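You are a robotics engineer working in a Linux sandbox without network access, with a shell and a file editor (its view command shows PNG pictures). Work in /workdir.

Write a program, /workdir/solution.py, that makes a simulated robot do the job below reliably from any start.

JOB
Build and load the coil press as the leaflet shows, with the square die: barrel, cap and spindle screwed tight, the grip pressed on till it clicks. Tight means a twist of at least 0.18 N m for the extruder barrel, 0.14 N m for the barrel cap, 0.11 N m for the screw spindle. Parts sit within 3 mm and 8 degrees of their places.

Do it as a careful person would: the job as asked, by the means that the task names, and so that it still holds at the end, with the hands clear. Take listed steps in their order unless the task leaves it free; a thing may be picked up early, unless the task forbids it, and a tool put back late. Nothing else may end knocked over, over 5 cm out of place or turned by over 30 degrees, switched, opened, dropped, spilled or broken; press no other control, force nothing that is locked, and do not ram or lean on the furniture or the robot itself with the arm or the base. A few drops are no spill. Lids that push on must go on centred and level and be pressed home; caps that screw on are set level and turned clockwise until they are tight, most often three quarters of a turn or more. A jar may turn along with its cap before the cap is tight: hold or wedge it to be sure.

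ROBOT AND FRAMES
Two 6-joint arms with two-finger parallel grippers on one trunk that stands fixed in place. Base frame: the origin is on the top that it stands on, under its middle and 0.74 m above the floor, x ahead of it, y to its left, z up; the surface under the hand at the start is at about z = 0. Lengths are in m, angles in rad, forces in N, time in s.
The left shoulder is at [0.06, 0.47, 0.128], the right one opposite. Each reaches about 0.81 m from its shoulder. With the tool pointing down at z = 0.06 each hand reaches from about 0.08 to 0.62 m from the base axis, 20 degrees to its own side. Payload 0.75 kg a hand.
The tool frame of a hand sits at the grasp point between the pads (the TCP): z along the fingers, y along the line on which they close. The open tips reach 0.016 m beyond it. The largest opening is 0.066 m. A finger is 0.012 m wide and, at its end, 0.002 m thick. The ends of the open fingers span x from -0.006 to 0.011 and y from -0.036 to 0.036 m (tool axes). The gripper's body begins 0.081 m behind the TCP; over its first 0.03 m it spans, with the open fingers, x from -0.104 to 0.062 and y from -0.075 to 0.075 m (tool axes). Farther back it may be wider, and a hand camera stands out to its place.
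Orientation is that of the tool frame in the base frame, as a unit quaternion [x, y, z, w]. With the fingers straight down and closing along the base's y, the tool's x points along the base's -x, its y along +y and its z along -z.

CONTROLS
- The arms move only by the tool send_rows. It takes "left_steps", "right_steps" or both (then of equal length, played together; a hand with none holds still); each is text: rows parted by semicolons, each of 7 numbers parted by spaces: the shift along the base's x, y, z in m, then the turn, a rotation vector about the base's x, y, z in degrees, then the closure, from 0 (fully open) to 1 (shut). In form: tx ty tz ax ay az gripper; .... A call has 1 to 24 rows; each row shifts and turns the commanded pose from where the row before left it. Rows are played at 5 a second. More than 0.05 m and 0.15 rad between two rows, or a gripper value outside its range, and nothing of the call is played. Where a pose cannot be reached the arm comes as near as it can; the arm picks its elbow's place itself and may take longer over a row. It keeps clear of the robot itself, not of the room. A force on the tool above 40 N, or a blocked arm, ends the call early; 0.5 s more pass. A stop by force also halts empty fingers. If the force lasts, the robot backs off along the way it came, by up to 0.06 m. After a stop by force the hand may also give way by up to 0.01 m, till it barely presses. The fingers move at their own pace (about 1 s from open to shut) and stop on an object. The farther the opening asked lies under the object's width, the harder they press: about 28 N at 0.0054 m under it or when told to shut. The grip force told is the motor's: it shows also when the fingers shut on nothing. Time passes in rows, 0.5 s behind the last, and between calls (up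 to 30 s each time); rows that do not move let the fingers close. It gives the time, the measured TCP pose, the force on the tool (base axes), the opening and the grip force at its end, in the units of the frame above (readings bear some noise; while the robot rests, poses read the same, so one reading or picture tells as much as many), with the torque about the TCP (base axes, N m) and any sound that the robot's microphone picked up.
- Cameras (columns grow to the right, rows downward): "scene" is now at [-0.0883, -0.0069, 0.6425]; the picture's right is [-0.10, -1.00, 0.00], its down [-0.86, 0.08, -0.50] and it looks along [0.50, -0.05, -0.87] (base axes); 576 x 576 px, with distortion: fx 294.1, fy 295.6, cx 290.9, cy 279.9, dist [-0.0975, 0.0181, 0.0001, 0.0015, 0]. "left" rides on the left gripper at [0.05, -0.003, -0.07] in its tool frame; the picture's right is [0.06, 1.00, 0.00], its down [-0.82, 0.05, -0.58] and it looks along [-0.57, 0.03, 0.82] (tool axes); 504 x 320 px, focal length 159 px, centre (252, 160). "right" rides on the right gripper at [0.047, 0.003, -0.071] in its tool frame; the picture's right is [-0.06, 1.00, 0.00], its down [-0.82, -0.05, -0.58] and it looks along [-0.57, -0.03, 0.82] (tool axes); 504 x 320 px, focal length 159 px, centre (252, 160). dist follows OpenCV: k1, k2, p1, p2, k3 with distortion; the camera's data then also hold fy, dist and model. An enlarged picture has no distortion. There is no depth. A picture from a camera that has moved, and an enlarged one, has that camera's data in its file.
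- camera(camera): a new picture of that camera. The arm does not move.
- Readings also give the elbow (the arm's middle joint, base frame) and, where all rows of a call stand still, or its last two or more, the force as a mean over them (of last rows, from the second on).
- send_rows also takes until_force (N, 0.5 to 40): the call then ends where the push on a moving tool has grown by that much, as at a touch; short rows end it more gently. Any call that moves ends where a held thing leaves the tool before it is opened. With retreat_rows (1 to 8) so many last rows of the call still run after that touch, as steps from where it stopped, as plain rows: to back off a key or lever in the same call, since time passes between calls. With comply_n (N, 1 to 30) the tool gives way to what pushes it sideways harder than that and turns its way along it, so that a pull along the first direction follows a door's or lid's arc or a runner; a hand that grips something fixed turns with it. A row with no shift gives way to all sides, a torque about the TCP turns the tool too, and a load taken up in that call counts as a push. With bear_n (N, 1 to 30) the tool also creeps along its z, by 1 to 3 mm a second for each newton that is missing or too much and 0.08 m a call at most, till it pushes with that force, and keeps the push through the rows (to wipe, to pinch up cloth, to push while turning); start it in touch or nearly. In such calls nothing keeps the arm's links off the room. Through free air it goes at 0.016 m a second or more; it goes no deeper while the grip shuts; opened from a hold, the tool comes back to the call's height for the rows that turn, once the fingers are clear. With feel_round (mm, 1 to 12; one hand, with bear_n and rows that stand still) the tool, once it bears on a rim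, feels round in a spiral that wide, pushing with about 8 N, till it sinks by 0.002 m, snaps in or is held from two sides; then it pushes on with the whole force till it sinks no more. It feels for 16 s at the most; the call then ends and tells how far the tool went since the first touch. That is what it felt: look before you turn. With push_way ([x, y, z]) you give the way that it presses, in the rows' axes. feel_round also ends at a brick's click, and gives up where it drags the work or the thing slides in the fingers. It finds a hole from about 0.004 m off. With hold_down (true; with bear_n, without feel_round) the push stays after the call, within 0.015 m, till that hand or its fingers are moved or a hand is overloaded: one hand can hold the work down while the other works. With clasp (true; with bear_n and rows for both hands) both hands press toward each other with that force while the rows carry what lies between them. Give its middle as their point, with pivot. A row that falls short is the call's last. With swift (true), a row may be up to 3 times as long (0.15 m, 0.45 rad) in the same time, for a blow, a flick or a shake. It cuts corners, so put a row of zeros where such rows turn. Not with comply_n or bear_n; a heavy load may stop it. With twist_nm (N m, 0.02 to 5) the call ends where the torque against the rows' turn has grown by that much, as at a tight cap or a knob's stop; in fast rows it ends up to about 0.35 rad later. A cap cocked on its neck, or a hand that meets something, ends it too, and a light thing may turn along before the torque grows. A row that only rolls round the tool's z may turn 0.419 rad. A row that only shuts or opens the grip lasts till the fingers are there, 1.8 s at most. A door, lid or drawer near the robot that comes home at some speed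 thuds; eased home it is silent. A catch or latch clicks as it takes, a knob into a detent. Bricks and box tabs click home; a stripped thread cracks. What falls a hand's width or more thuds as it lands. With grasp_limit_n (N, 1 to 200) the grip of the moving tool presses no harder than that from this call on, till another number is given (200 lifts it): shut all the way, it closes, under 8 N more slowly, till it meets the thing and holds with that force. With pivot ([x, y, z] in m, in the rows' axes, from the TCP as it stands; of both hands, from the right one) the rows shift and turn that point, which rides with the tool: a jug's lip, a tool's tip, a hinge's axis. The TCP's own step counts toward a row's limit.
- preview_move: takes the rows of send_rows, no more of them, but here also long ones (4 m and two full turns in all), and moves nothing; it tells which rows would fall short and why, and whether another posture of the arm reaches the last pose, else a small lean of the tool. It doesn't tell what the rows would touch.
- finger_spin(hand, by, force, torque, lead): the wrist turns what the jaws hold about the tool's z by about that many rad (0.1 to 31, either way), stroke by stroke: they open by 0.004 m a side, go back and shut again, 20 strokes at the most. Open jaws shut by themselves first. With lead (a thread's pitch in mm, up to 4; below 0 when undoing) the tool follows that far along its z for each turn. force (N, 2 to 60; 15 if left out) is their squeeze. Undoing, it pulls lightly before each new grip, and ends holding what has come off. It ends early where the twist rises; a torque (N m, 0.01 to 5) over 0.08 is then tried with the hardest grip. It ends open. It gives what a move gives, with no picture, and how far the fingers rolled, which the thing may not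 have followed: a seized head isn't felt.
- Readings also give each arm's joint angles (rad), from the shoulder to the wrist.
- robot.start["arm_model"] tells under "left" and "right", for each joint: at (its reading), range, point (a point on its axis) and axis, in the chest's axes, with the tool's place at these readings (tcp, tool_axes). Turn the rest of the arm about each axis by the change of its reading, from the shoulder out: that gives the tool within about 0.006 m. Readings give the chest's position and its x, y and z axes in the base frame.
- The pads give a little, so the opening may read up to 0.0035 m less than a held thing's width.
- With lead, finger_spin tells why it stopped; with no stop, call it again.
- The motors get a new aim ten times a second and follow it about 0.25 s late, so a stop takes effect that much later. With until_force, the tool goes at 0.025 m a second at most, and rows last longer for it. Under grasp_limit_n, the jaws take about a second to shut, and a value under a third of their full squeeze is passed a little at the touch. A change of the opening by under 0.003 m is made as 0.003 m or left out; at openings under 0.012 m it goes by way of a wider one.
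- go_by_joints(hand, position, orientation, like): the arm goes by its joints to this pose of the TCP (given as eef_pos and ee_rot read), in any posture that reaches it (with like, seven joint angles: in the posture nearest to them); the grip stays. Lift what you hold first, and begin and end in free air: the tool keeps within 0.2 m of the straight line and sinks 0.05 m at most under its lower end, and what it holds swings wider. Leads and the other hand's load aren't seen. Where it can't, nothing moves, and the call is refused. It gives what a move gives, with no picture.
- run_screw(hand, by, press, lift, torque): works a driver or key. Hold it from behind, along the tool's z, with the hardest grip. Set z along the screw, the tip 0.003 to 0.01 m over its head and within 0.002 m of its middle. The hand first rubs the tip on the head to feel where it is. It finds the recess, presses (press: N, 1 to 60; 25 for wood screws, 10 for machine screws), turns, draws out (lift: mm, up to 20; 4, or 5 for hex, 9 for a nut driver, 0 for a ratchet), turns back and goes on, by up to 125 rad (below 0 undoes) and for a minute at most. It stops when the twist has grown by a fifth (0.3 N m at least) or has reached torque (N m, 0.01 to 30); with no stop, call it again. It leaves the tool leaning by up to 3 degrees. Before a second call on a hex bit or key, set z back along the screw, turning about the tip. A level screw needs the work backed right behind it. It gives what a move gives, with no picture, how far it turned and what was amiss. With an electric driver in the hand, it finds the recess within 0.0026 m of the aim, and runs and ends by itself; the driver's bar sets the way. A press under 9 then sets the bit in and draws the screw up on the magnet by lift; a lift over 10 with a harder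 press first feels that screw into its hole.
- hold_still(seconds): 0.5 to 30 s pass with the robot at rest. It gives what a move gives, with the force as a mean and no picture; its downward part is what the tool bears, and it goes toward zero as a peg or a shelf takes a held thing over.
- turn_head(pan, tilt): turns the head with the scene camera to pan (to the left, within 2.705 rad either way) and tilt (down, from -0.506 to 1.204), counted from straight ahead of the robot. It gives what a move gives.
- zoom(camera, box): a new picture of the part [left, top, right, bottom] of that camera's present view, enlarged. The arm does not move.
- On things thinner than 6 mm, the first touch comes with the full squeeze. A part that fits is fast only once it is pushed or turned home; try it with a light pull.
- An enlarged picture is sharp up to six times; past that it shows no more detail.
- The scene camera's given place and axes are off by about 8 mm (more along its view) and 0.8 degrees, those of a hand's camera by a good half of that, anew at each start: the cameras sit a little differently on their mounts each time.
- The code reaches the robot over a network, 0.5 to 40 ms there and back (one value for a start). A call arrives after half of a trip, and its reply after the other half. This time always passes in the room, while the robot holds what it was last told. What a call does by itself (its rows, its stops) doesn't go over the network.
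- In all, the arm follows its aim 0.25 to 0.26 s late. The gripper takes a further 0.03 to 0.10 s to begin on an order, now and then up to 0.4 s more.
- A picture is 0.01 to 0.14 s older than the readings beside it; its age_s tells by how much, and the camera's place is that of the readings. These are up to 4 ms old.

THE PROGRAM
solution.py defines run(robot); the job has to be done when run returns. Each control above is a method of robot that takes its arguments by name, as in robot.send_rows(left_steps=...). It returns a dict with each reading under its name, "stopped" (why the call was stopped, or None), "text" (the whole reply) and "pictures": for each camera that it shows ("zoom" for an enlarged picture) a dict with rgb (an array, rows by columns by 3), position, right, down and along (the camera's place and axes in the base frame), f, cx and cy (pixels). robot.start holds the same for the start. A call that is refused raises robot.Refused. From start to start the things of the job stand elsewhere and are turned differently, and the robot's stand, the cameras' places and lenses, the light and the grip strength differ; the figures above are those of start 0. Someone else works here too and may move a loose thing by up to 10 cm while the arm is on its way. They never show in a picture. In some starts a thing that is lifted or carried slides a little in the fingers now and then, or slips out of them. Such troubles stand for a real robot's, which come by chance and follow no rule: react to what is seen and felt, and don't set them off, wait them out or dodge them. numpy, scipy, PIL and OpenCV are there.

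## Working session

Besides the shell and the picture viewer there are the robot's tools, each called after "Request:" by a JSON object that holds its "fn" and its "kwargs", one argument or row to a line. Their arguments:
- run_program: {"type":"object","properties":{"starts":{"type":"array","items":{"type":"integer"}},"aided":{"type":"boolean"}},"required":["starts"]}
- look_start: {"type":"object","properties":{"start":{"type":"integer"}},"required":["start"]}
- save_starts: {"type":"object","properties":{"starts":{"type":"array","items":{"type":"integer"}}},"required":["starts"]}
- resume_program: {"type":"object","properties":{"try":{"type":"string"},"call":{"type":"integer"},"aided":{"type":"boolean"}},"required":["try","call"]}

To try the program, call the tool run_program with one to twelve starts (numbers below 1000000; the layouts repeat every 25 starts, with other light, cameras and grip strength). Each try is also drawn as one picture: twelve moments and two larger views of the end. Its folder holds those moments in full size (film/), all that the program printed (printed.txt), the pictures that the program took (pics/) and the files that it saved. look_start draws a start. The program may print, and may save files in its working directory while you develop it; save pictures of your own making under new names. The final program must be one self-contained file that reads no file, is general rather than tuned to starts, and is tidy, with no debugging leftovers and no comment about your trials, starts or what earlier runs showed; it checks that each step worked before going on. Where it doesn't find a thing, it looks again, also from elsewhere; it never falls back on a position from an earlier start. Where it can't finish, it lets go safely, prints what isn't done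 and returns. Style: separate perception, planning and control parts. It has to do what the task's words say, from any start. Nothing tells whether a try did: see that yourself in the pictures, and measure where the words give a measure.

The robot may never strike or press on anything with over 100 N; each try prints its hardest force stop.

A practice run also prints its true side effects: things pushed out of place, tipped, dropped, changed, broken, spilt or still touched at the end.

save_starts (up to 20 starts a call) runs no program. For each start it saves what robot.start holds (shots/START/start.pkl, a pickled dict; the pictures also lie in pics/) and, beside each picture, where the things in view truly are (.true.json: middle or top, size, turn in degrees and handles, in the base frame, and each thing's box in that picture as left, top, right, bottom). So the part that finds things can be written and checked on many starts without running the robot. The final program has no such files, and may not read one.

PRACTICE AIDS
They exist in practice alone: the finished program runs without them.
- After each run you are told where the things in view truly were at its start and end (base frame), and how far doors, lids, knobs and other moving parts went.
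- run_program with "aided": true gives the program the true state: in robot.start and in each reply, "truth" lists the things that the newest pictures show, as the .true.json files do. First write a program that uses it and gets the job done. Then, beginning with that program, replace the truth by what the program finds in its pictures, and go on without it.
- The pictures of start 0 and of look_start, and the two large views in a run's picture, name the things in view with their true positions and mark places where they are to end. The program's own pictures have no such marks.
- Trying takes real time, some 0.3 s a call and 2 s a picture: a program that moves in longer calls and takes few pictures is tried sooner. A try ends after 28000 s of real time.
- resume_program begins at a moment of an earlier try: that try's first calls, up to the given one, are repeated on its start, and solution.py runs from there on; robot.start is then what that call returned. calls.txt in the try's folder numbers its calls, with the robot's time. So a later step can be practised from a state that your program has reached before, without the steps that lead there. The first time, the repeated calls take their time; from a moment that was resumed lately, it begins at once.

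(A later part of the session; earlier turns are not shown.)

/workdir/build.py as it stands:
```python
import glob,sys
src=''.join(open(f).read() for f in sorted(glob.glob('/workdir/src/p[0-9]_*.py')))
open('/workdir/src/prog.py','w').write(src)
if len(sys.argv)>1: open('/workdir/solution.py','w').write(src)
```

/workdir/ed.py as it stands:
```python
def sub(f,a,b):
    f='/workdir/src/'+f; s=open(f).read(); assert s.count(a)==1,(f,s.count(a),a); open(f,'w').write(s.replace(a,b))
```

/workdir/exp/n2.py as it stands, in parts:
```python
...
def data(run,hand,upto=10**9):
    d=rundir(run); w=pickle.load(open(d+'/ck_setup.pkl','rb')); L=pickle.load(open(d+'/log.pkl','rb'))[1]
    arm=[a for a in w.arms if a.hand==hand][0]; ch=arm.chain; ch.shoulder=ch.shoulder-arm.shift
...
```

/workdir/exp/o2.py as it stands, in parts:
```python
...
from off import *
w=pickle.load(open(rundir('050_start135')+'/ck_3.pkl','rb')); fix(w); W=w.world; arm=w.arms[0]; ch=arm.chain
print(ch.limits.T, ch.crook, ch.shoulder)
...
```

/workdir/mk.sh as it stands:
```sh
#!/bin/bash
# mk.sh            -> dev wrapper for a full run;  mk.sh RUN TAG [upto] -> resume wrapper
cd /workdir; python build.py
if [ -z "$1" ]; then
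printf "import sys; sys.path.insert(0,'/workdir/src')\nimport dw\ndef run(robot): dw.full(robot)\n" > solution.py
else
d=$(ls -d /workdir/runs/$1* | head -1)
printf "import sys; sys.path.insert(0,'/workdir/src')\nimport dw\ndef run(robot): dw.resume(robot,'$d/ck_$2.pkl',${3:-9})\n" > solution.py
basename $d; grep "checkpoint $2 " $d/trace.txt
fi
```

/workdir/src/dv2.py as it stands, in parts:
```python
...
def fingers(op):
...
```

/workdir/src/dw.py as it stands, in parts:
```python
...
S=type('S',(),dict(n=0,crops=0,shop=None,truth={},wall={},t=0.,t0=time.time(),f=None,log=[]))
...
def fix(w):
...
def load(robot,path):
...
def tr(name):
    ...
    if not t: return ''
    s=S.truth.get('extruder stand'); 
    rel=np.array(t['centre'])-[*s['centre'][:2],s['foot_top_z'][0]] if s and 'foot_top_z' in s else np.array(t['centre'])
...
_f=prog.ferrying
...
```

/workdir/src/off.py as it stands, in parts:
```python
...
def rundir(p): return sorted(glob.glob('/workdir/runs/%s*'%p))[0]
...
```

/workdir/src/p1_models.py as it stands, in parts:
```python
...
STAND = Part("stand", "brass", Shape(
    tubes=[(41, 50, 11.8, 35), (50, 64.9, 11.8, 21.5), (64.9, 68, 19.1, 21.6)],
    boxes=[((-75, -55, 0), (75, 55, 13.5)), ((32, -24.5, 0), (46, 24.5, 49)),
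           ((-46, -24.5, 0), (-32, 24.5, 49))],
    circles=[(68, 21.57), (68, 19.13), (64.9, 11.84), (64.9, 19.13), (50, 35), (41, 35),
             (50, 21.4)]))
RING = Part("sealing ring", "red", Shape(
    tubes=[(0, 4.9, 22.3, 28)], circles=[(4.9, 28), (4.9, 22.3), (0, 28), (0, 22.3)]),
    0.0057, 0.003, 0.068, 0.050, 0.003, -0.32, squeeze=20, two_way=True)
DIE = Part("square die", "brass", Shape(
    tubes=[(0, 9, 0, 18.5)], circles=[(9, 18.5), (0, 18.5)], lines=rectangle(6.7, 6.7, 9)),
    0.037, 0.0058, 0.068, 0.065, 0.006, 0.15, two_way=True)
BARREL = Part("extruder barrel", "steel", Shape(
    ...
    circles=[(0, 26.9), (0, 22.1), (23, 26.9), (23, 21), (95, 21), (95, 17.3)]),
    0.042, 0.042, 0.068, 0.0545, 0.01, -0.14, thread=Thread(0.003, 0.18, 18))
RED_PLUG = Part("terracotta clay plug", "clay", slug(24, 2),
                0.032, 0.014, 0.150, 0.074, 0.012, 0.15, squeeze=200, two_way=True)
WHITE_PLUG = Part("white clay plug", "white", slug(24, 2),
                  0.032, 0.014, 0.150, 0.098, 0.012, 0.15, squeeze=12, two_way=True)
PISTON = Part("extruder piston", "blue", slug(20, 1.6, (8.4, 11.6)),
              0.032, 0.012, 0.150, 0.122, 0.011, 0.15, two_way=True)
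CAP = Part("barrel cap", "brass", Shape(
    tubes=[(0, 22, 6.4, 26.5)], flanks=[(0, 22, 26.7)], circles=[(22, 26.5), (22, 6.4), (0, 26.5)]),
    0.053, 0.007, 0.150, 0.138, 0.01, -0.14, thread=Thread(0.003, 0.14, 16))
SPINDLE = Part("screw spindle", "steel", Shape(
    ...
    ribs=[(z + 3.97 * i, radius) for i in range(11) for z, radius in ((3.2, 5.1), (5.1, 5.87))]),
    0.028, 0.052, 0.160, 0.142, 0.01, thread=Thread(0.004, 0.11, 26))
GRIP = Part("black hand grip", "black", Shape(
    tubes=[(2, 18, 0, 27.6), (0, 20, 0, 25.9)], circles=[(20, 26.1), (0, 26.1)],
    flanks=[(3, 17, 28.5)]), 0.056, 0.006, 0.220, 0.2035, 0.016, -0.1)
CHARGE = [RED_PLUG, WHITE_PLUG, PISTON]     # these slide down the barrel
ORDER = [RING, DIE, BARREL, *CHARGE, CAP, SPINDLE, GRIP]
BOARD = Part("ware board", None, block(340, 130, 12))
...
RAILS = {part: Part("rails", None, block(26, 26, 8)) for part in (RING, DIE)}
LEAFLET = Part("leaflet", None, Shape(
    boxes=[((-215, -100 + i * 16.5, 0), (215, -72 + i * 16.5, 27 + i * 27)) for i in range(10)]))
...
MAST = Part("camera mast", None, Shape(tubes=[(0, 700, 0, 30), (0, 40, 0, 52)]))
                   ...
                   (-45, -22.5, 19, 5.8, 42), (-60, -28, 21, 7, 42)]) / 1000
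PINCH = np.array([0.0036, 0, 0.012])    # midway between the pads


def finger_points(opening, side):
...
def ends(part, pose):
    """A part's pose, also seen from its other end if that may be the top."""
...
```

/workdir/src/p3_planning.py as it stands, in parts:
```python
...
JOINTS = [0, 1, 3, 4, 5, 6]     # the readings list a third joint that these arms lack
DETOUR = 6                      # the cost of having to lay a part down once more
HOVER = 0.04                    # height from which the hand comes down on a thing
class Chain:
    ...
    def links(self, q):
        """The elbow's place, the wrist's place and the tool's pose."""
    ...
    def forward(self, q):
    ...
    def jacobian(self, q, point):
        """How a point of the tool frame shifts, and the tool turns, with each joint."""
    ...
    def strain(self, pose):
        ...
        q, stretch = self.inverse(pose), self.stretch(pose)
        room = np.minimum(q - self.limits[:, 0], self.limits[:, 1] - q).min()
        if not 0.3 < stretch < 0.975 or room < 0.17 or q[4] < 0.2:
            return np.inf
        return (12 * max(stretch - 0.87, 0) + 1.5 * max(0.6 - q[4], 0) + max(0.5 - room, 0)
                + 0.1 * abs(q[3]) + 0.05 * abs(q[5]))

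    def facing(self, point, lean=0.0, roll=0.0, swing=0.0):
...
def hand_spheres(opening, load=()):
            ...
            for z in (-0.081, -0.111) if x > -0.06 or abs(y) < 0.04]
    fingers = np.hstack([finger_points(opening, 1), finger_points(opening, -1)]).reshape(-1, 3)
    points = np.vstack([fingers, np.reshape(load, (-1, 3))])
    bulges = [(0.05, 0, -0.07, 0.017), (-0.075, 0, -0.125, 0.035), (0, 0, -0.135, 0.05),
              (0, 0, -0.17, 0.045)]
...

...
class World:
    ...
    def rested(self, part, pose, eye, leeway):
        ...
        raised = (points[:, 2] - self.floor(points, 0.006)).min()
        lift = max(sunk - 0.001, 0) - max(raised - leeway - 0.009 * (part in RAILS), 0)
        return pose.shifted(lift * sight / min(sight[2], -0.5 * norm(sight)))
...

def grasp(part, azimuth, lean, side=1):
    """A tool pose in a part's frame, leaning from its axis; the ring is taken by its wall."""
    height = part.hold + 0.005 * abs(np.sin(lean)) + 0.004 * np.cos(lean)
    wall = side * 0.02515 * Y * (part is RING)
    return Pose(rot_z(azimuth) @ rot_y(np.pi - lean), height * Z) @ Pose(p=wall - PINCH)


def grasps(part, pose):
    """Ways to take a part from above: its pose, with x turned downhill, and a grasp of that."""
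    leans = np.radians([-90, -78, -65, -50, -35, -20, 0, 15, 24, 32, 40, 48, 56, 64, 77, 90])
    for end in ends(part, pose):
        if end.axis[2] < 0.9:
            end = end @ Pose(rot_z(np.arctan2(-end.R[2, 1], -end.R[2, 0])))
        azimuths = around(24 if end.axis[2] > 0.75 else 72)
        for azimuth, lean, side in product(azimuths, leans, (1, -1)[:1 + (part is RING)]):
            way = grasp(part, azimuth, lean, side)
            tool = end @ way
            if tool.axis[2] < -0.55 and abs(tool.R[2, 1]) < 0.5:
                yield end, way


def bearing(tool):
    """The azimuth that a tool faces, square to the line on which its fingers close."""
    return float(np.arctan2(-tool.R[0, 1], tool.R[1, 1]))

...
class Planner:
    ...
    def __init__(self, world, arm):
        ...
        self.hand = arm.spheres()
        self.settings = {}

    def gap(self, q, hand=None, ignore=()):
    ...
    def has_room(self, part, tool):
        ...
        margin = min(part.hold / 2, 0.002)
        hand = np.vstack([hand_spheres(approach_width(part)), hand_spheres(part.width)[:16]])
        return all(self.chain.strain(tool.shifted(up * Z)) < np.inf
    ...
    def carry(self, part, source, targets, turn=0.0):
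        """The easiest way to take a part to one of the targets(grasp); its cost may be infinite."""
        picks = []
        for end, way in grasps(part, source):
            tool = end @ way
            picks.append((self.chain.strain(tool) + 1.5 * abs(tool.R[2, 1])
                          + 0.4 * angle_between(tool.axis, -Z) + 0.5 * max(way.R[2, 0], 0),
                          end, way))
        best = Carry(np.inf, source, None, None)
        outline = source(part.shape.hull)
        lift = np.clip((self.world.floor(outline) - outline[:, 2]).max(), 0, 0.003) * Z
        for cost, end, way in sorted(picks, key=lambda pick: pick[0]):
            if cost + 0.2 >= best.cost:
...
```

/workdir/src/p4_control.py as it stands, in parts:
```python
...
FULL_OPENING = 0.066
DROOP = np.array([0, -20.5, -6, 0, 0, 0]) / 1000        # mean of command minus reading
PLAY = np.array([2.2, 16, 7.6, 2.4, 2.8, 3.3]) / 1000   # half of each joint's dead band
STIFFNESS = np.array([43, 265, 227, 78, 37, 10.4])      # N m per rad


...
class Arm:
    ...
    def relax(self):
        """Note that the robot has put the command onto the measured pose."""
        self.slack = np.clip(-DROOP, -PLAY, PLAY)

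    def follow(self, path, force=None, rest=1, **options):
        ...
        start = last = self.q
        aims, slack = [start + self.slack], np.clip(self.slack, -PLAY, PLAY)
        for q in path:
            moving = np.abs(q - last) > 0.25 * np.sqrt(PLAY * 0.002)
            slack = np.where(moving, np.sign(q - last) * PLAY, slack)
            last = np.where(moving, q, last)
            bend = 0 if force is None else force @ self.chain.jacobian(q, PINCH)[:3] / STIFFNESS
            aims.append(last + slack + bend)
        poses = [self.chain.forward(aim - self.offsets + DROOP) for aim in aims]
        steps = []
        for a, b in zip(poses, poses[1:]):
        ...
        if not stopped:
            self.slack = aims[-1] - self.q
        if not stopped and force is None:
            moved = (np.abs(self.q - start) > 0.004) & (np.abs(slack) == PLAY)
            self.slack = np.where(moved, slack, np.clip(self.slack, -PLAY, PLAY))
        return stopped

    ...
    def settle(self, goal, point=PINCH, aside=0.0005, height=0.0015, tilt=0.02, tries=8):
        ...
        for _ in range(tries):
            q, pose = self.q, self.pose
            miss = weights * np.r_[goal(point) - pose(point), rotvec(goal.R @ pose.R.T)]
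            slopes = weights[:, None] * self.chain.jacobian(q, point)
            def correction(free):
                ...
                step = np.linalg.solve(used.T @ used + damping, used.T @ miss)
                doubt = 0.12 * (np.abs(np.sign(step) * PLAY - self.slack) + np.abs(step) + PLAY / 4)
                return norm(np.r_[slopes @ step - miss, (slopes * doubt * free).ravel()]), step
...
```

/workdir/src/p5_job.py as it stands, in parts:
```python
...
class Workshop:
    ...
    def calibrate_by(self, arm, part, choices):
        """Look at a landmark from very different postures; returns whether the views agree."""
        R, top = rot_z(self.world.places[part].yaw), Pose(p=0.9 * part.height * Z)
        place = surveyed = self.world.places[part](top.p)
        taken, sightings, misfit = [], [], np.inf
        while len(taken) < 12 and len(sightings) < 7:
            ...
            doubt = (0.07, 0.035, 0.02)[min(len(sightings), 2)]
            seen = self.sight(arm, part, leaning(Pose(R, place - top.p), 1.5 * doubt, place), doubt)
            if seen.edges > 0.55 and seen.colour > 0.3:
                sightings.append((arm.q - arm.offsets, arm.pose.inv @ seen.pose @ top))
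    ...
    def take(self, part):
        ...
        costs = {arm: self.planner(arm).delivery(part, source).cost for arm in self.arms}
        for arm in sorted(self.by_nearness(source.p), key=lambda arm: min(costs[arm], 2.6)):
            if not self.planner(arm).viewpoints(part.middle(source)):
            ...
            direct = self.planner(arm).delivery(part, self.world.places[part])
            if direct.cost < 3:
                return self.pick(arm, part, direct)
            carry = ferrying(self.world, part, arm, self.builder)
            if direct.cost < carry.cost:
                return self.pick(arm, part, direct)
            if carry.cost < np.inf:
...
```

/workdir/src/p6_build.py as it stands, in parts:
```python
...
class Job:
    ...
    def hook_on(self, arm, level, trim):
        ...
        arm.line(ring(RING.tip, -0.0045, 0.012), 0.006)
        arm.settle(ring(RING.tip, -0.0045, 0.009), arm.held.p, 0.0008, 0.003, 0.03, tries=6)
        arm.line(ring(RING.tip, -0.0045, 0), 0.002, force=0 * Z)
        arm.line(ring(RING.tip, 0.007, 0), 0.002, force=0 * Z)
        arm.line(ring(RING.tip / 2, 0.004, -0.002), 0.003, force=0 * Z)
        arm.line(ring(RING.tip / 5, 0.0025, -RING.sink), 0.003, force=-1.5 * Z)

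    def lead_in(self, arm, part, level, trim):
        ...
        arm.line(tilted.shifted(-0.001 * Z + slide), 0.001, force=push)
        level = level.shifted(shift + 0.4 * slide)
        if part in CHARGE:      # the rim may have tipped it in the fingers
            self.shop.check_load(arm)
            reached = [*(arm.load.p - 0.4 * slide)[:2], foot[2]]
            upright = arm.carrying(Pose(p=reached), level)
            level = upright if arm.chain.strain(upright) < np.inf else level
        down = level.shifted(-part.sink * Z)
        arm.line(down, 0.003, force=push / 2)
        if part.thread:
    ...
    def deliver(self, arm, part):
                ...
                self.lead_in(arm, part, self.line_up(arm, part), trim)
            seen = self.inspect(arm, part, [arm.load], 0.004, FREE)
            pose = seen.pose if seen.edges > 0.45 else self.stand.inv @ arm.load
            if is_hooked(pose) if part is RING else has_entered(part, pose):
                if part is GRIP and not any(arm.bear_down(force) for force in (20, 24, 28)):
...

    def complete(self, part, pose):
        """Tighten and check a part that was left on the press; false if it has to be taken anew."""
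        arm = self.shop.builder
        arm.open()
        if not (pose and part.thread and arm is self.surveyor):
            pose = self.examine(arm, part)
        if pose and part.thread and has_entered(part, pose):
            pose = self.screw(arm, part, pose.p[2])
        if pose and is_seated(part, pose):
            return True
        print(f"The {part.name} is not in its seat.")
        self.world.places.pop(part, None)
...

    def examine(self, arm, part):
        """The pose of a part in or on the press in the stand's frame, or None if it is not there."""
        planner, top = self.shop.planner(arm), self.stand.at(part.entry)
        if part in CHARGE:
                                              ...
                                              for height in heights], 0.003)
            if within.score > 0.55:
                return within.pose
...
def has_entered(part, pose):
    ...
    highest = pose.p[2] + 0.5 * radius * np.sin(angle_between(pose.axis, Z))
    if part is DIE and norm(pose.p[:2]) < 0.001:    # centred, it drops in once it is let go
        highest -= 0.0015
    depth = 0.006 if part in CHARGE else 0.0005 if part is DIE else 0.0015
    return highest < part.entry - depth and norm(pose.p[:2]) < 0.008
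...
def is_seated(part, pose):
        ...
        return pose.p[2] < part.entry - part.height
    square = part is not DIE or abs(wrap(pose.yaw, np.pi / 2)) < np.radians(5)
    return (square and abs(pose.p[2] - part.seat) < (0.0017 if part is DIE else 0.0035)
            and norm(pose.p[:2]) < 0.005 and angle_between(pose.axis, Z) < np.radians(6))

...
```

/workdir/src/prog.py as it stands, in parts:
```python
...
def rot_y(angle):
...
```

View /workdir/view/a.png

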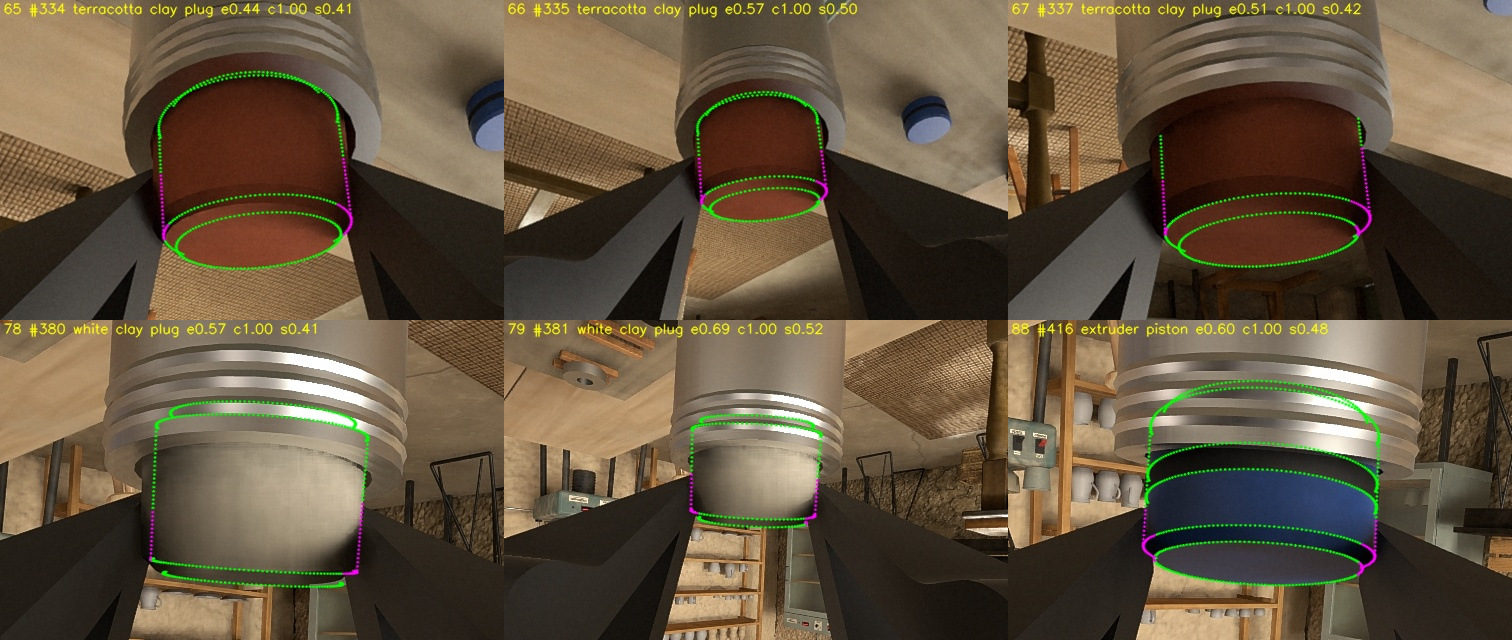

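```bash
cd /workdir && cp -r src /tmp/src_ctx8 && cat > /tmp/e.py <<'E'
from ed import sub
# ---- models
sub('p1_models.py','0.0057, 0.003, 0.068, 0.050, 0.003, -0.32, squeeze=20, two_way=True)','0.0057, 0.002, 0.068, 0.050, tip=-0.32, squeeze=20, two_way=True)')
sub('p1_models.py','0.037, 0.0058, 0.068, 0.065, 0.006, 0.15, two_way=True)','0.037, 0.004, 0.068, 0.065, 0.005, 0.15, two_way=True)')
sub('p1_models.py','0.042, 0.042, 0.068, 0.0545,','0.042, 0.040, 0.068, 0.0545,')
sub('p1_models.py','0.032, 0.014, 0.150, 0.074, 0.012, 0.15, squeeze=200, two_way=True)','0.032, 0.012, 0.150, 0.074, 0.011, 0.15, two_way=True)')
sub('p1_models.py','0.032, 0.014, 0.150, 0.098, 0.012, 0.15, squeeze=12, two_way=True)','0.032, 0.012, 0.150, 0.098, 0.011, 0.15, two_way=True)')
sub('p1_models.py','0.032, 0.012, 0.150, 0.122, 0.011, 0.15, two_way=True)','0.032, 0.010, 0.150, 0.122, 0.009, 0.15, two_way=True)')
sub('p1_models.py','0.053, 0.007, 0.150, 0.138,','0.053, 0.0055, 0.150, 0.138,')
sub('p1_models.py','0.028, 0.052, 0.160, 0.142,','0.028, 0.0505, 0.160, 0.142,')
sub('p1_models.py','0.056, 0.006, 0.220, 0.2035,','0.056, 0.0045, 0.220, 0.2035,')
sub('p1_models.py','''PINCH = np.array([0.0036, 0, 0.012])    # midway between the pads
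''','''PINCH = np.array([0.0036, 0, 0.012])    # midway between the pads
TIPS = np.array([(-0.006, 0, 0.016), (0.011, 0, 0.016)])    # what a finger's end touches with
''')
# ---- planning
sub('p3_planning.py','''        room = np.minimum(q - self.limits[:, 0], self.limits[:, 1] - q).min()
        if not 0.3 < stretch < 0.975 or room < 0.17 or q[4] < 0.2:
            return np.inf
        return (12 * max(stretch - 0.87, 0) + 1.5 * max(0.6 - q[4], 0) + max(0.5 - room, 0)
                + 0.1 * abs(q[3]) + 0.05 * abs(q[5]))
''','''        room = (np.minimum(q - self.limits[:, 0], self.limits[:, 1] - q) - LIMIT_MARGINS).min()
        if not 0.3 < stretch < 0.985 or room < 0 or q[4] < 0.2:
            return np.inf
        return (12 * max(stretch - 0.87, 0) + 30 * max(stretch - 0.96, 0) + max(0.33 - room, 0)
                + 1.5 * max(0.6 - q[4], 0) + 0.1 * abs(q[3]) + 0.05 * abs(q[5]))

    def dead_band(self, q):
        """Each joint's mean of command minus reading, and half the width of its dead band."""
        _, wrist, tool = self.links(q)
        near, far = np.array([wrist - self.shoulder, tool.p - self.shoulder]) @ heading(self.sense * q[0])
        lever = max(0.525 * near + 0.475 * far - 0.45, -0.25)
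        return (np.array([0, -17.1 - 62.4 * lever, -10.6 - 15 * (far - near), 0, 0, 0]) / 1000,
                np.array([2.9, 18.7 + 28.3 * lever, 8.5, 1.8, 2.8, 3.3]) / 1000)
''')
sub('p3_planning.py','''DETOUR = 6 ''','''LIMIT_MARGINS = np.array([0.17, 0.06, 0.17, 0.17, 0.17, 0.17])
DETOUR = 6 ''')
sub('p3_planning.py','''    fingers = np.hstack([finger_points(opening, 1), finger_points(opening, -1)]).reshape(-1, 3)
    points = np.vstack([fingers, np.reshape(load, (-1, 3))])
''','''    fingers = np.hstack([np.vstack([TIPS + side * opening / 2 * Y, finger_points(opening, side)])
                         for side in (1, -1)])
    points = np.vstack([fingers.reshape(-1, 3), np.reshape(load, (-1, 3))])
''')
sub('p3_planning.py','hand_spheres(part.width)[:16]','hand_spheres(part.width)[:20]')
sub('p3_planning.py','lift = max(sunk - 0.001, 0)','lift = max(sunk - leeway / 2, 0)')
sub('p3_planning.py','''def grasp(part, azimuth, lean, side=1):
    """A tool pose in a part's frame, leaning from its axis; the ring is taken by its wall."""
    height = part.hold + 0.005 * abs(np.sin(lean)) + 0.004 * np.cos(lean)
    wall = side * 0.02515 * Y * (part is RING)
    return Pose(rot_z(azimuth) @ rot_y(np.pi - lean), height * Z) @ Pose(p=wall - PINCH)


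def grasps(part, pose):
    """Ways to take a part from above: its pose, with x turned downhill, and a grasp of that."""
    leans = np.radians([-90, -78, -65, -50, -35, -20, 0, 15, 24, 32, 40, 48, 56, 64, 77, 90])
    for end in ends(part, pose):
        if end.axis[2] < 0.9:
            end = end @ Pose(rot_z(np.arctan2(-end.R[2, 1], -end.R[2, 0])))
        azimuths = around(24 if end.axis[2] > 0.75 else 72)
        for azimuth, lean, side in product(azimuths, leans, (1, -1)[:1 + (part is RING)]):
            way = grasp(part, azimuth, lean, side)
            tool = end @ way
            if tool.axis[2] < -0.55 and abs(tool.R[2, 1]) < 0.5:
                yield end, way
''','''def grasp(part, azimuth, lean, side=1):
    """A tool pose in a part's frame, leaning from its axis; the ring is taken by its wall."""
    R = rot_z(azimuth) @ rot_y(np.pi - lean)
    height = part.hold - ((TIPS - PINCH) @ R[2]).min()
    return Pose(R, height * Z) @ Pose(p=side * 0.02515 * Y * (part is RING) - PINCH)


def grasps(part, pose):
    """Ways to take a part from above: a cost, its pose with x turned downhill, a grasp of that."""
    leans = np.radians([-90, -78, -65, -50, -35, -20, 0, 15, 24, 32, 40, 46, 52, 56, 60, 66, 77, 90])
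    for end in ends(part, pose):
        if end.axis[2] < 0.9:
            end = end @ Pose(rot_z(np.arctan2(-end.R[2, 1], -end.R[2, 0])))
        upright = end.axis[2] > 0.75
        spare = part.height - part.hold - 0.006 if upright and part.stands else 0
        for azimuth, lean, side in product(around(36 if upright else 72), leans,
                                           (1, -1)[:1 + (part is RING)]):
            way = grasp(part, azimuth, lean, side)
            R = end.R @ way.R
            if R[2, 2] < -0.49 and abs(R[2, 1]) < 0.5:
                cost = 1.5 * abs(R[2, 1]) + 0.4 * np.arccos(-R[2, 2].clip(-1)) + 0.5 * max(way.R[2, 0], 0)
                for rise in np.arange(0, max(spare, 0.001), 0.0039):
                    yield cost + 100 * rise, end, way.shifted(rise * Z)
''')
sub('p3_planning.py','''        self.settings = {}
''','''        self.settings, self.picks = {}, {}
''')
sub('p3_planning.py','''        picks = []
        for end, way in grasps(part, source):
            tool = end @ way
            picks.append((self.chain.strain(tool) + 1.5 * abs(tool.R[2, 1])
                          + 0.4 * angle_between(tool.axis, -Z) + 0.5 * max(way.R[2, 0], 0),
                          end, way))
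''','''        if source not in self.picks:
            self.picks[source] = sorted(((cost + self.chain.strain(end @ way), end, way)
                                         for cost, end, way in grasps(part, source)),
                                        key=lambda pick: pick[0])
''')
sub('p3_planning.py','for cost, end, way in sorted(picks, key=lambda pick: pick[0]):','for cost, end, way in self.picks[source]:')
# ---- control
sub('p4_control.py','''DROOP = np.array([0, -20.5, -6, 0, 0, 0]) / 1000        # mean of command minus reading
PLAY = np.array([2.2, 16, 7.6, 2.4, 2.8, 3.3]) / 1000   # half of each joint's dead band
STIFFNESS = np.array([43, 265, 227, 78, 37, 10.4])      # N m per rad
''','''STIFFNESS = np.array([43, 140, 200, 78, 37, 10.4])      # of the joints, N m per rad
''')
sub('p4_control.py','''        self.slack = np.clip(-DROOP, -PLAY, PLAY)
''','''        droop, play = self.chain.dead_band(self.q)
        self.slack = np.clip(-droop, -play, play)
''')
sub('p4_control.py','''        aims, slack = [start + self.slack], np.clip(self.slack, -PLAY, PLAY)
        for q in path:
            moving = np.abs(q - last) > 0.25 * np.sqrt(PLAY * 0.002)
            slack = np.where(moving, np.sign(q - last) * PLAY, slack)
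            last = np.where(moving, q, last)
            bend = 0 if force is None else force @ self.chain.jacobian(q, PINCH)[:3] / STIFFNESS
            aims.append(last + slack + bend)
        poses = [self.chain.forward(aim - self.offsets + DROOP) for aim in aims]
''','''        droop, play = self.chain.dead_band(start)
        aims, side = [start + droop + self.slack], np.clip(self.slack / play, -1, 1)
        for q in path:
            droop, play = self.chain.dead_band(q)
            moving = np.abs(q - last) > 0.25 * np.sqrt(play * 0.002)
            side, last = np.where(moving, np.sign(q - last), side), np.where(moving, q, last)
            bend = 0 if force is None else force @ self.chain.jacobian(q, PINCH)[:3] / STIFFNESS
            aims.append(last + droop + side * play + bend)
        poses = [self.chain.forward(aim - self.offsets) for aim in aims]
''')
sub('p4_control.py','''            self.slack = aims[-1] - self.q
        if not stopped and force is None:
            moved = (np.abs(self.q - start) > 0.004) & (np.abs(slack) == PLAY)
            self.slack = np.where(moved, slack, np.clip(self.slack, -PLAY, PLAY))
''','''            self.slack = aims[-1] - droop - self.q
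        if not stopped and force is None:
            moved = (np.abs(self.q - start) > 0.004) & (np.abs(side) == 1)
            self.slack = np.where(moved, side * play, np.clip(self.slack, -play, play))
''')
sub('p4_control.py','''            q, pose = self.q, self.pose
''','''            q, pose, play = self.q, self.pose, self.chain.dead_band(self.q)[1]
''')
sub('p4_control.py','doubt = 0.12 * (np.abs(np.sign(step) * PLAY - self.slack) + np.abs(step) + PLAY / 4)','doubt = 0.12 * (np.abs(np.sign(step) * play - self.slack) + np.abs(step) + play / 4)')
# ---- handling
sub('p5_job.py','''        R, top = rot_z(self.world.places[part].yaw), Pose(p=0.9 * part.height * Z)
        place = surveyed = self.world.places[part](top.p)
''','''        pose, top = self.world.places[part], Pose(p=0.9 * part.height * Z)
        height = self.world.floor(pose.p) + (RAILS[part].height if part in RAILS else 0) + top.p[2]
        place = surveyed = self.scene.on_level(self.scene.project(pose(top.p)), height)
''')
sub('p5_job.py','''            seen = self.sight(arm, part, leaning(Pose(R, place - top.p), 1.5 * doubt, place), doubt)
''','''            guess = Pose(rot_z(pose.yaw), place - top.p)
            seen = self.sight(arm, part, leaning(guess, 1.5 * doubt, place), doubt)
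''')
sub('p5_job.py','''            if direct.cost < 3:
                return self.pick(arm, part, direct)
            carry = ferrying(self.world, part, arm, self.builder)
            if direct.cost < carry.cost:
''','''            if direct.cost < 2.1:
                return self.pick(arm, part, direct)
            carry = ferrying(self.world, part, arm, self.builder)
            if direct.cost + 0.5 < carry.cost:
''')
sub('p5_job.py','key=lambda arm: min(costs[arm], 2.6)','key=lambda arm: min(costs[arm], 2.1)')
# ---- job
sub('p6_build.py','''        arm.settle(ring(RING.tip, -0.0045, 0.009), arm.held.p, 0.0008, 0.003, 0.03, tries=6)
        arm.line(ring(RING.tip, -0.0045, 0), 0.002, force=0 * Z)
        arm.line(ring(RING.tip, 0.007, 0), 0.002, force=0 * Z)
        arm.line(ring(RING.tip / 2, 0.004, -0.002), 0.003, force=0 * Z)
        arm.line(ring(RING.tip / 5, 0.0025, -RING.sink), 0.003, force=-1.5 * Z)
''','''        arm.settle(ring(RING.tip, -0.0045, 0.005), arm.held.p, 0.0008, 0.002, 0.03, tries=6)
        arm.line(ring(RING.tip, -0.0045, 0), 0.002, force=0 * Z)
        arm.line(ring(RING.tip, 0.005, 0), 0.002, force=0 * Z)
        arm.line(ring(RING.tip / 2, 0.004, -0.001), 0.003, force=0 * Z)
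        last = ring(RING.tip / 4, 0.003, 0)     # the inner finger has to stay above the rim
        arm.line(last.shifted((foot[2] + 0.0005 - last(TIPS)[:, 2].min()) * Z), 0.002, force=0 * Z)
''')
sub('p6_build.py','''        level = level.shifted(shift + 0.4 * slide)
        if part in CHARGE:      # the rim may have tipped it in the fingers
            self.shop.check_load(arm)
            reached = [*(arm.load.p - 0.4 * slide)[:2], foot[2]]
            upright = arm.carrying(Pose(p=reached), level)
            level = upright if arm.chain.strain(upright) < np.inf else level
        down = level.shifted(-part.sink * Z)
''','''        down = level.shifted(shift + 0.4 * slide - part.sink * Z)
''')
sub('p6_build.py','''            seen = self.inspect(arm, part, [arm.load], 0.004, FREE)
            pose = seen.pose if seen.edges > 0.45 else self.stand.inv @ arm.load
''','''            seen = self.inspect(arm, part, [arm.load], 0.004)
            pose = seen.pose if seen.edges > 0.5 else self.stand.inv @ arm.load
''')
sub('p6_build.py','''    def complete(self, part, pose):
        """Tighten and check a part that was left on the press; false if it has to be taken anew."""
        arm = self.shop.builder
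        arm.open()
        if not (pose and part.thread and arm is self.surveyor):
            pose = self.examine(arm, part)
        if pose and part.thread and has_entered(part, pose):
            pose = self.screw(arm, part, pose.p[2])
        if pose and is_seated(part, pose):
            return True
''','''    def complete(self, part, delivered):
        """Tighten and check a part that was left on the press; false if it has to be taken anew.

        delivered is its pose when it was let go, if it was let go on purpose.
        """
        arm, pose = self.shop.builder, delivered
        arm.open()
        if not (delivered and part.thread and arm is self.surveyor):
            pose = self.examine(arm, part, 0.4 if delivered else 0.55)
        if pose and part.thread and has_entered(part, pose):
            pose = self.screw(arm, part, pose.p[2])
        if pose and is_seated(part, pose) and (delivered or part is not GRIP):
            return True
''')
sub('p6_build.py','''    def examine(self, arm, part):
        """The pose of a part in or on the press in the stand's frame, or None if it is not there."""
''','''    def examine(self, arm, part, enough):
        """The pose of a part in or on the press in the stand's frame, or None if it is not there.

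        A sighting at its seat that scores enough ends the search.
        """
''')
sub('p6_build.py','if within.score > 0.55:','if within.score > enough:')
sub('p6_build.py','''    if part is DIE and norm(pose.p[:2]) < 0.001:    # centred, it drops in once it is let go
        highest -= 0.0015
''','''    if part is DIE and abs(wrap(pose.yaw, np.pi / 2)) > np.radians(5):
        return False
    if part is DIE and norm(pose.p[:2]) < 0.001:    # centred, it drops in once it is let go
        highest -= 0.0015
''')
sub('p6_build.py','''    square = part is not DIE or abs(wrap(pose.yaw, np.pi / 2)) < np.radians(5)
    return (square and abs(pose.p[2] - part.seat) < (0.0017 if part is DIE else 0.0035)
''','''    square = part is not DIE or abs(wrap(pose.yaw, np.pi / 2)) < np.radians(8)
    return (square and abs(pose.p[2] - part.seat) < {DIE: 0.0017, GRIP: 0.01}.get(part, 0.0035)
''')
E
PYTHONPATH=. python /tmp/e.py && python build.py && cat > exp/o3.py <<'E'
import sys; sys.path.insert(0,'/workdir/src')
from off import *
import copy
w=pickle.load(open(rundir('050_start135')+'/ck_setup.pkl','rb')); fix(w); L,R=w.arms
for a in w.arms: a.chain.shoulder[2]=.128
S.quiet=True; prog.ferrying=ferrying
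from dw import _f
for s in map(int,sys.argv[1:]):
    f=glob.glob('/workdir/shots/%d/pics/*scene*.true.json'%s)[0]
    t=json.load(open(f)); t=t['things'] if isinstance(t,dict) else t
    d={x['name']:x for x in t}; W=World(); w.world=W; W.places[MAST]=Pose()
    def P(n,z=None):
        x=d[n]; c=np.array(x.get('centre') or x['top']); return Pose(rot_z(np.radians(x['yaw'])),[*c[:2],z])
    flip=s in(8,13)
    W.places[BOARD]=Pose(rot_z(np.pi/2),(0.19,-.025,0) if flip else (.51,-.075,0))
    W.places[LEAFLET]=pickle.load(open(rundir('050_start133' if flip else '050_start125')+'/ck_setup.pkl','rb')).world.places[LEAFLET]
    st=P('extruder stand',.012); W.places[STAND]=st
    for p in CHARGE+[CAP,GRIP]:
        q=P(p.name,0); W.places[p]=q.shifted(W.floor(q.p)*Z)
    out=[]
    for p in CHARGE+[CAP,GRIP]:
        W.built=ORDER[:ORDER.index(p)]; W.move_press(st); t0=time.time()
        c=[Planner(W,a).delivery(p,W.places[p]).cost for a in w.arms]
        a=w.by_nearness(W.places[p].p)[0]
        fc=_f(W,p,a,w.builder).cost if min(c)>2.1 else 0
        out.append('%s %.1f/%.1f%s'%(p.name.split()[-1][:3],*c,' F%.1f'%fc if fc else '')+(' %.0fs'%(time.time()-t0) if time.time()-t0>8 else ''))
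    print(s,' | '.join(out),flush=True)
E
(python exp/o3.py 0 1 2 3 4 5 6 7 8 9 10 11 12 > /tmp/a.txt 2>&1 &  python exp/o3.py 13 14 15 16 17 18 19 20 21 22 23 24 > /tmp/b.txt 2>&1; wait); cat /tmp/a.txt /tmp/b.txt
```

```text
0 plu 2.5/0.7 | plu 2.5/inf F1.0 | pis 2.5/inf F1.4 | cap inf/1.2 | gri inf/inf F1.9
1 plu 2.5/0.8 | plu 2.9/inf F1.1 | pis 2.5/1.0 | cap inf/inf F2.6 | gri inf/inf F1.6
2 plu 4.2/inf F3.3 | plu 2.6/0.8 | pis 2.9/inf F2.4 | cap inf/inf F1.7 | gri inf/inf F2.3
3 plu 2.6/inf F2.0 | plu 2.5/0.7 | pis 2.5/0.7 | cap inf/1.7 | gri inf/inf F1.5
4 plu inf/0.9 | plu 3.2/inf F2.6 | pis 2.6/inf F1.2 | cap inf/1.4 | gri inf/inf F1.3
5 plu 1.9/inf | plu 1.9/1.0 | pis 1.9/inf | cap inf/inf F3.2 | gri 2.2/inf F1.8
6 plu 2.5/1.4 | plu 2.5/0.9 | pis 3.2/inf F2.3 | cap inf/inf F1.9 | gri inf/inf F1.5
7 plu 2.5/inf F1.4 | plu 2.9/inf F1.2 | pis 2.8/inf F2.3 | cap inf/1.2 | gri inf/inf F1.9
8 plu 1.9/0.1 | plu 1.2/0.1 | pis 1.0/0.1 | cap 2.4/0.4 | gri inf/0.4
9 plu 2.5/0.7 | plu 2.9/0.8 | pis 2.5/inf F1.1 | cap inf/inf F2.6 | gri inf/inf F1.5
10 plu 4.4/inf F3.8 | plu 2.4/0.5 | pis 2.4/1.7 | cap inf/1.7 | gri 2.6/inf F1.0
11 plu inf/0.8 | plu 2.7/0.8 | pis 2.7/inf F1.1 | cap inf/inf F2.3 | gri inf/inf F1.3
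12 plu 3.6/0.9 | plu 2.7/0.9 | pis 3.0/inf F1.5 | cap inf/1.8 | gri inf/inf F1.5
13 plu 0.4/0.2 | plu 0.6/0.0 | pis 1.6/0.0 | cap inf/0.1 | gri inf/0.3
14 plu 2.6/0.9 | plu 2.6/inf F1.7 | pis 2.6/1.7 | cap inf/inf F3.6 | gri inf/inf F1.4
15 plu 0.9/inf | plu 2.5/inf F3.4 | pis 0.9/inf | cap 1.4/inf | gri 1.0/inf
16 plu 2.5/0.7 | plu 2.5/inf F1.2 | pis 2.5/inf F1.1 | cap inf/1.6 | gri inf/inf F2.3
17 plu 3.3/0.4 | plu 2.6/1.7 | pis inf/inf F3.0 | cap inf/inf F0.8 | gri inf/inf F1.1
18 plu 4.2/inf F2.4 | plu 2.8/0.9 | pis 3.7/inf F1.2 | cap inf/1.6 | gri inf/inf F1.4
19 plu 2.5/0.9 | plu 2.1/inf | pis 2.4/0.9 | cap 3.5/inf F2.2 | gri 2.4/inf F2.1
20 plu 2.5/inf F1.7 | plu 2.5/inf F1.4 | pis 2.5/0.7 | cap inf/inf F3.3 | gri inf/inf F1.5
21 plu 2.5/2.3 F1.1 | plu 2.5/1.7 | pis 2.9/1.1 | cap inf/inf F2.4 | gri inf/inf F1.5
22 plu inf/0.7 | plu 2.9/inf F1.4 | pis 2.5/inf F1.3 | cap inf/1.2 | gri inf/inf F2.3
23 plu 2.9/0.7 | plu 2.6/inf F1.3 | pis 2.6/inf F1.6 | cap inf/0.9 | gri inf/inf F1.9
24 plu inf/0.8 | plu 3.6/inf F2.7 | pis 3.4/inf F2.0 | cap inf/1.2 | gri inf/inf F1.5
```

```bash
cd /workdir && ./mk.sh && cat solution.py
```

```text
import sys; sys.path.insert(0,'/workdir/src')
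import dw
def run(robot): dw.full(robot)
```

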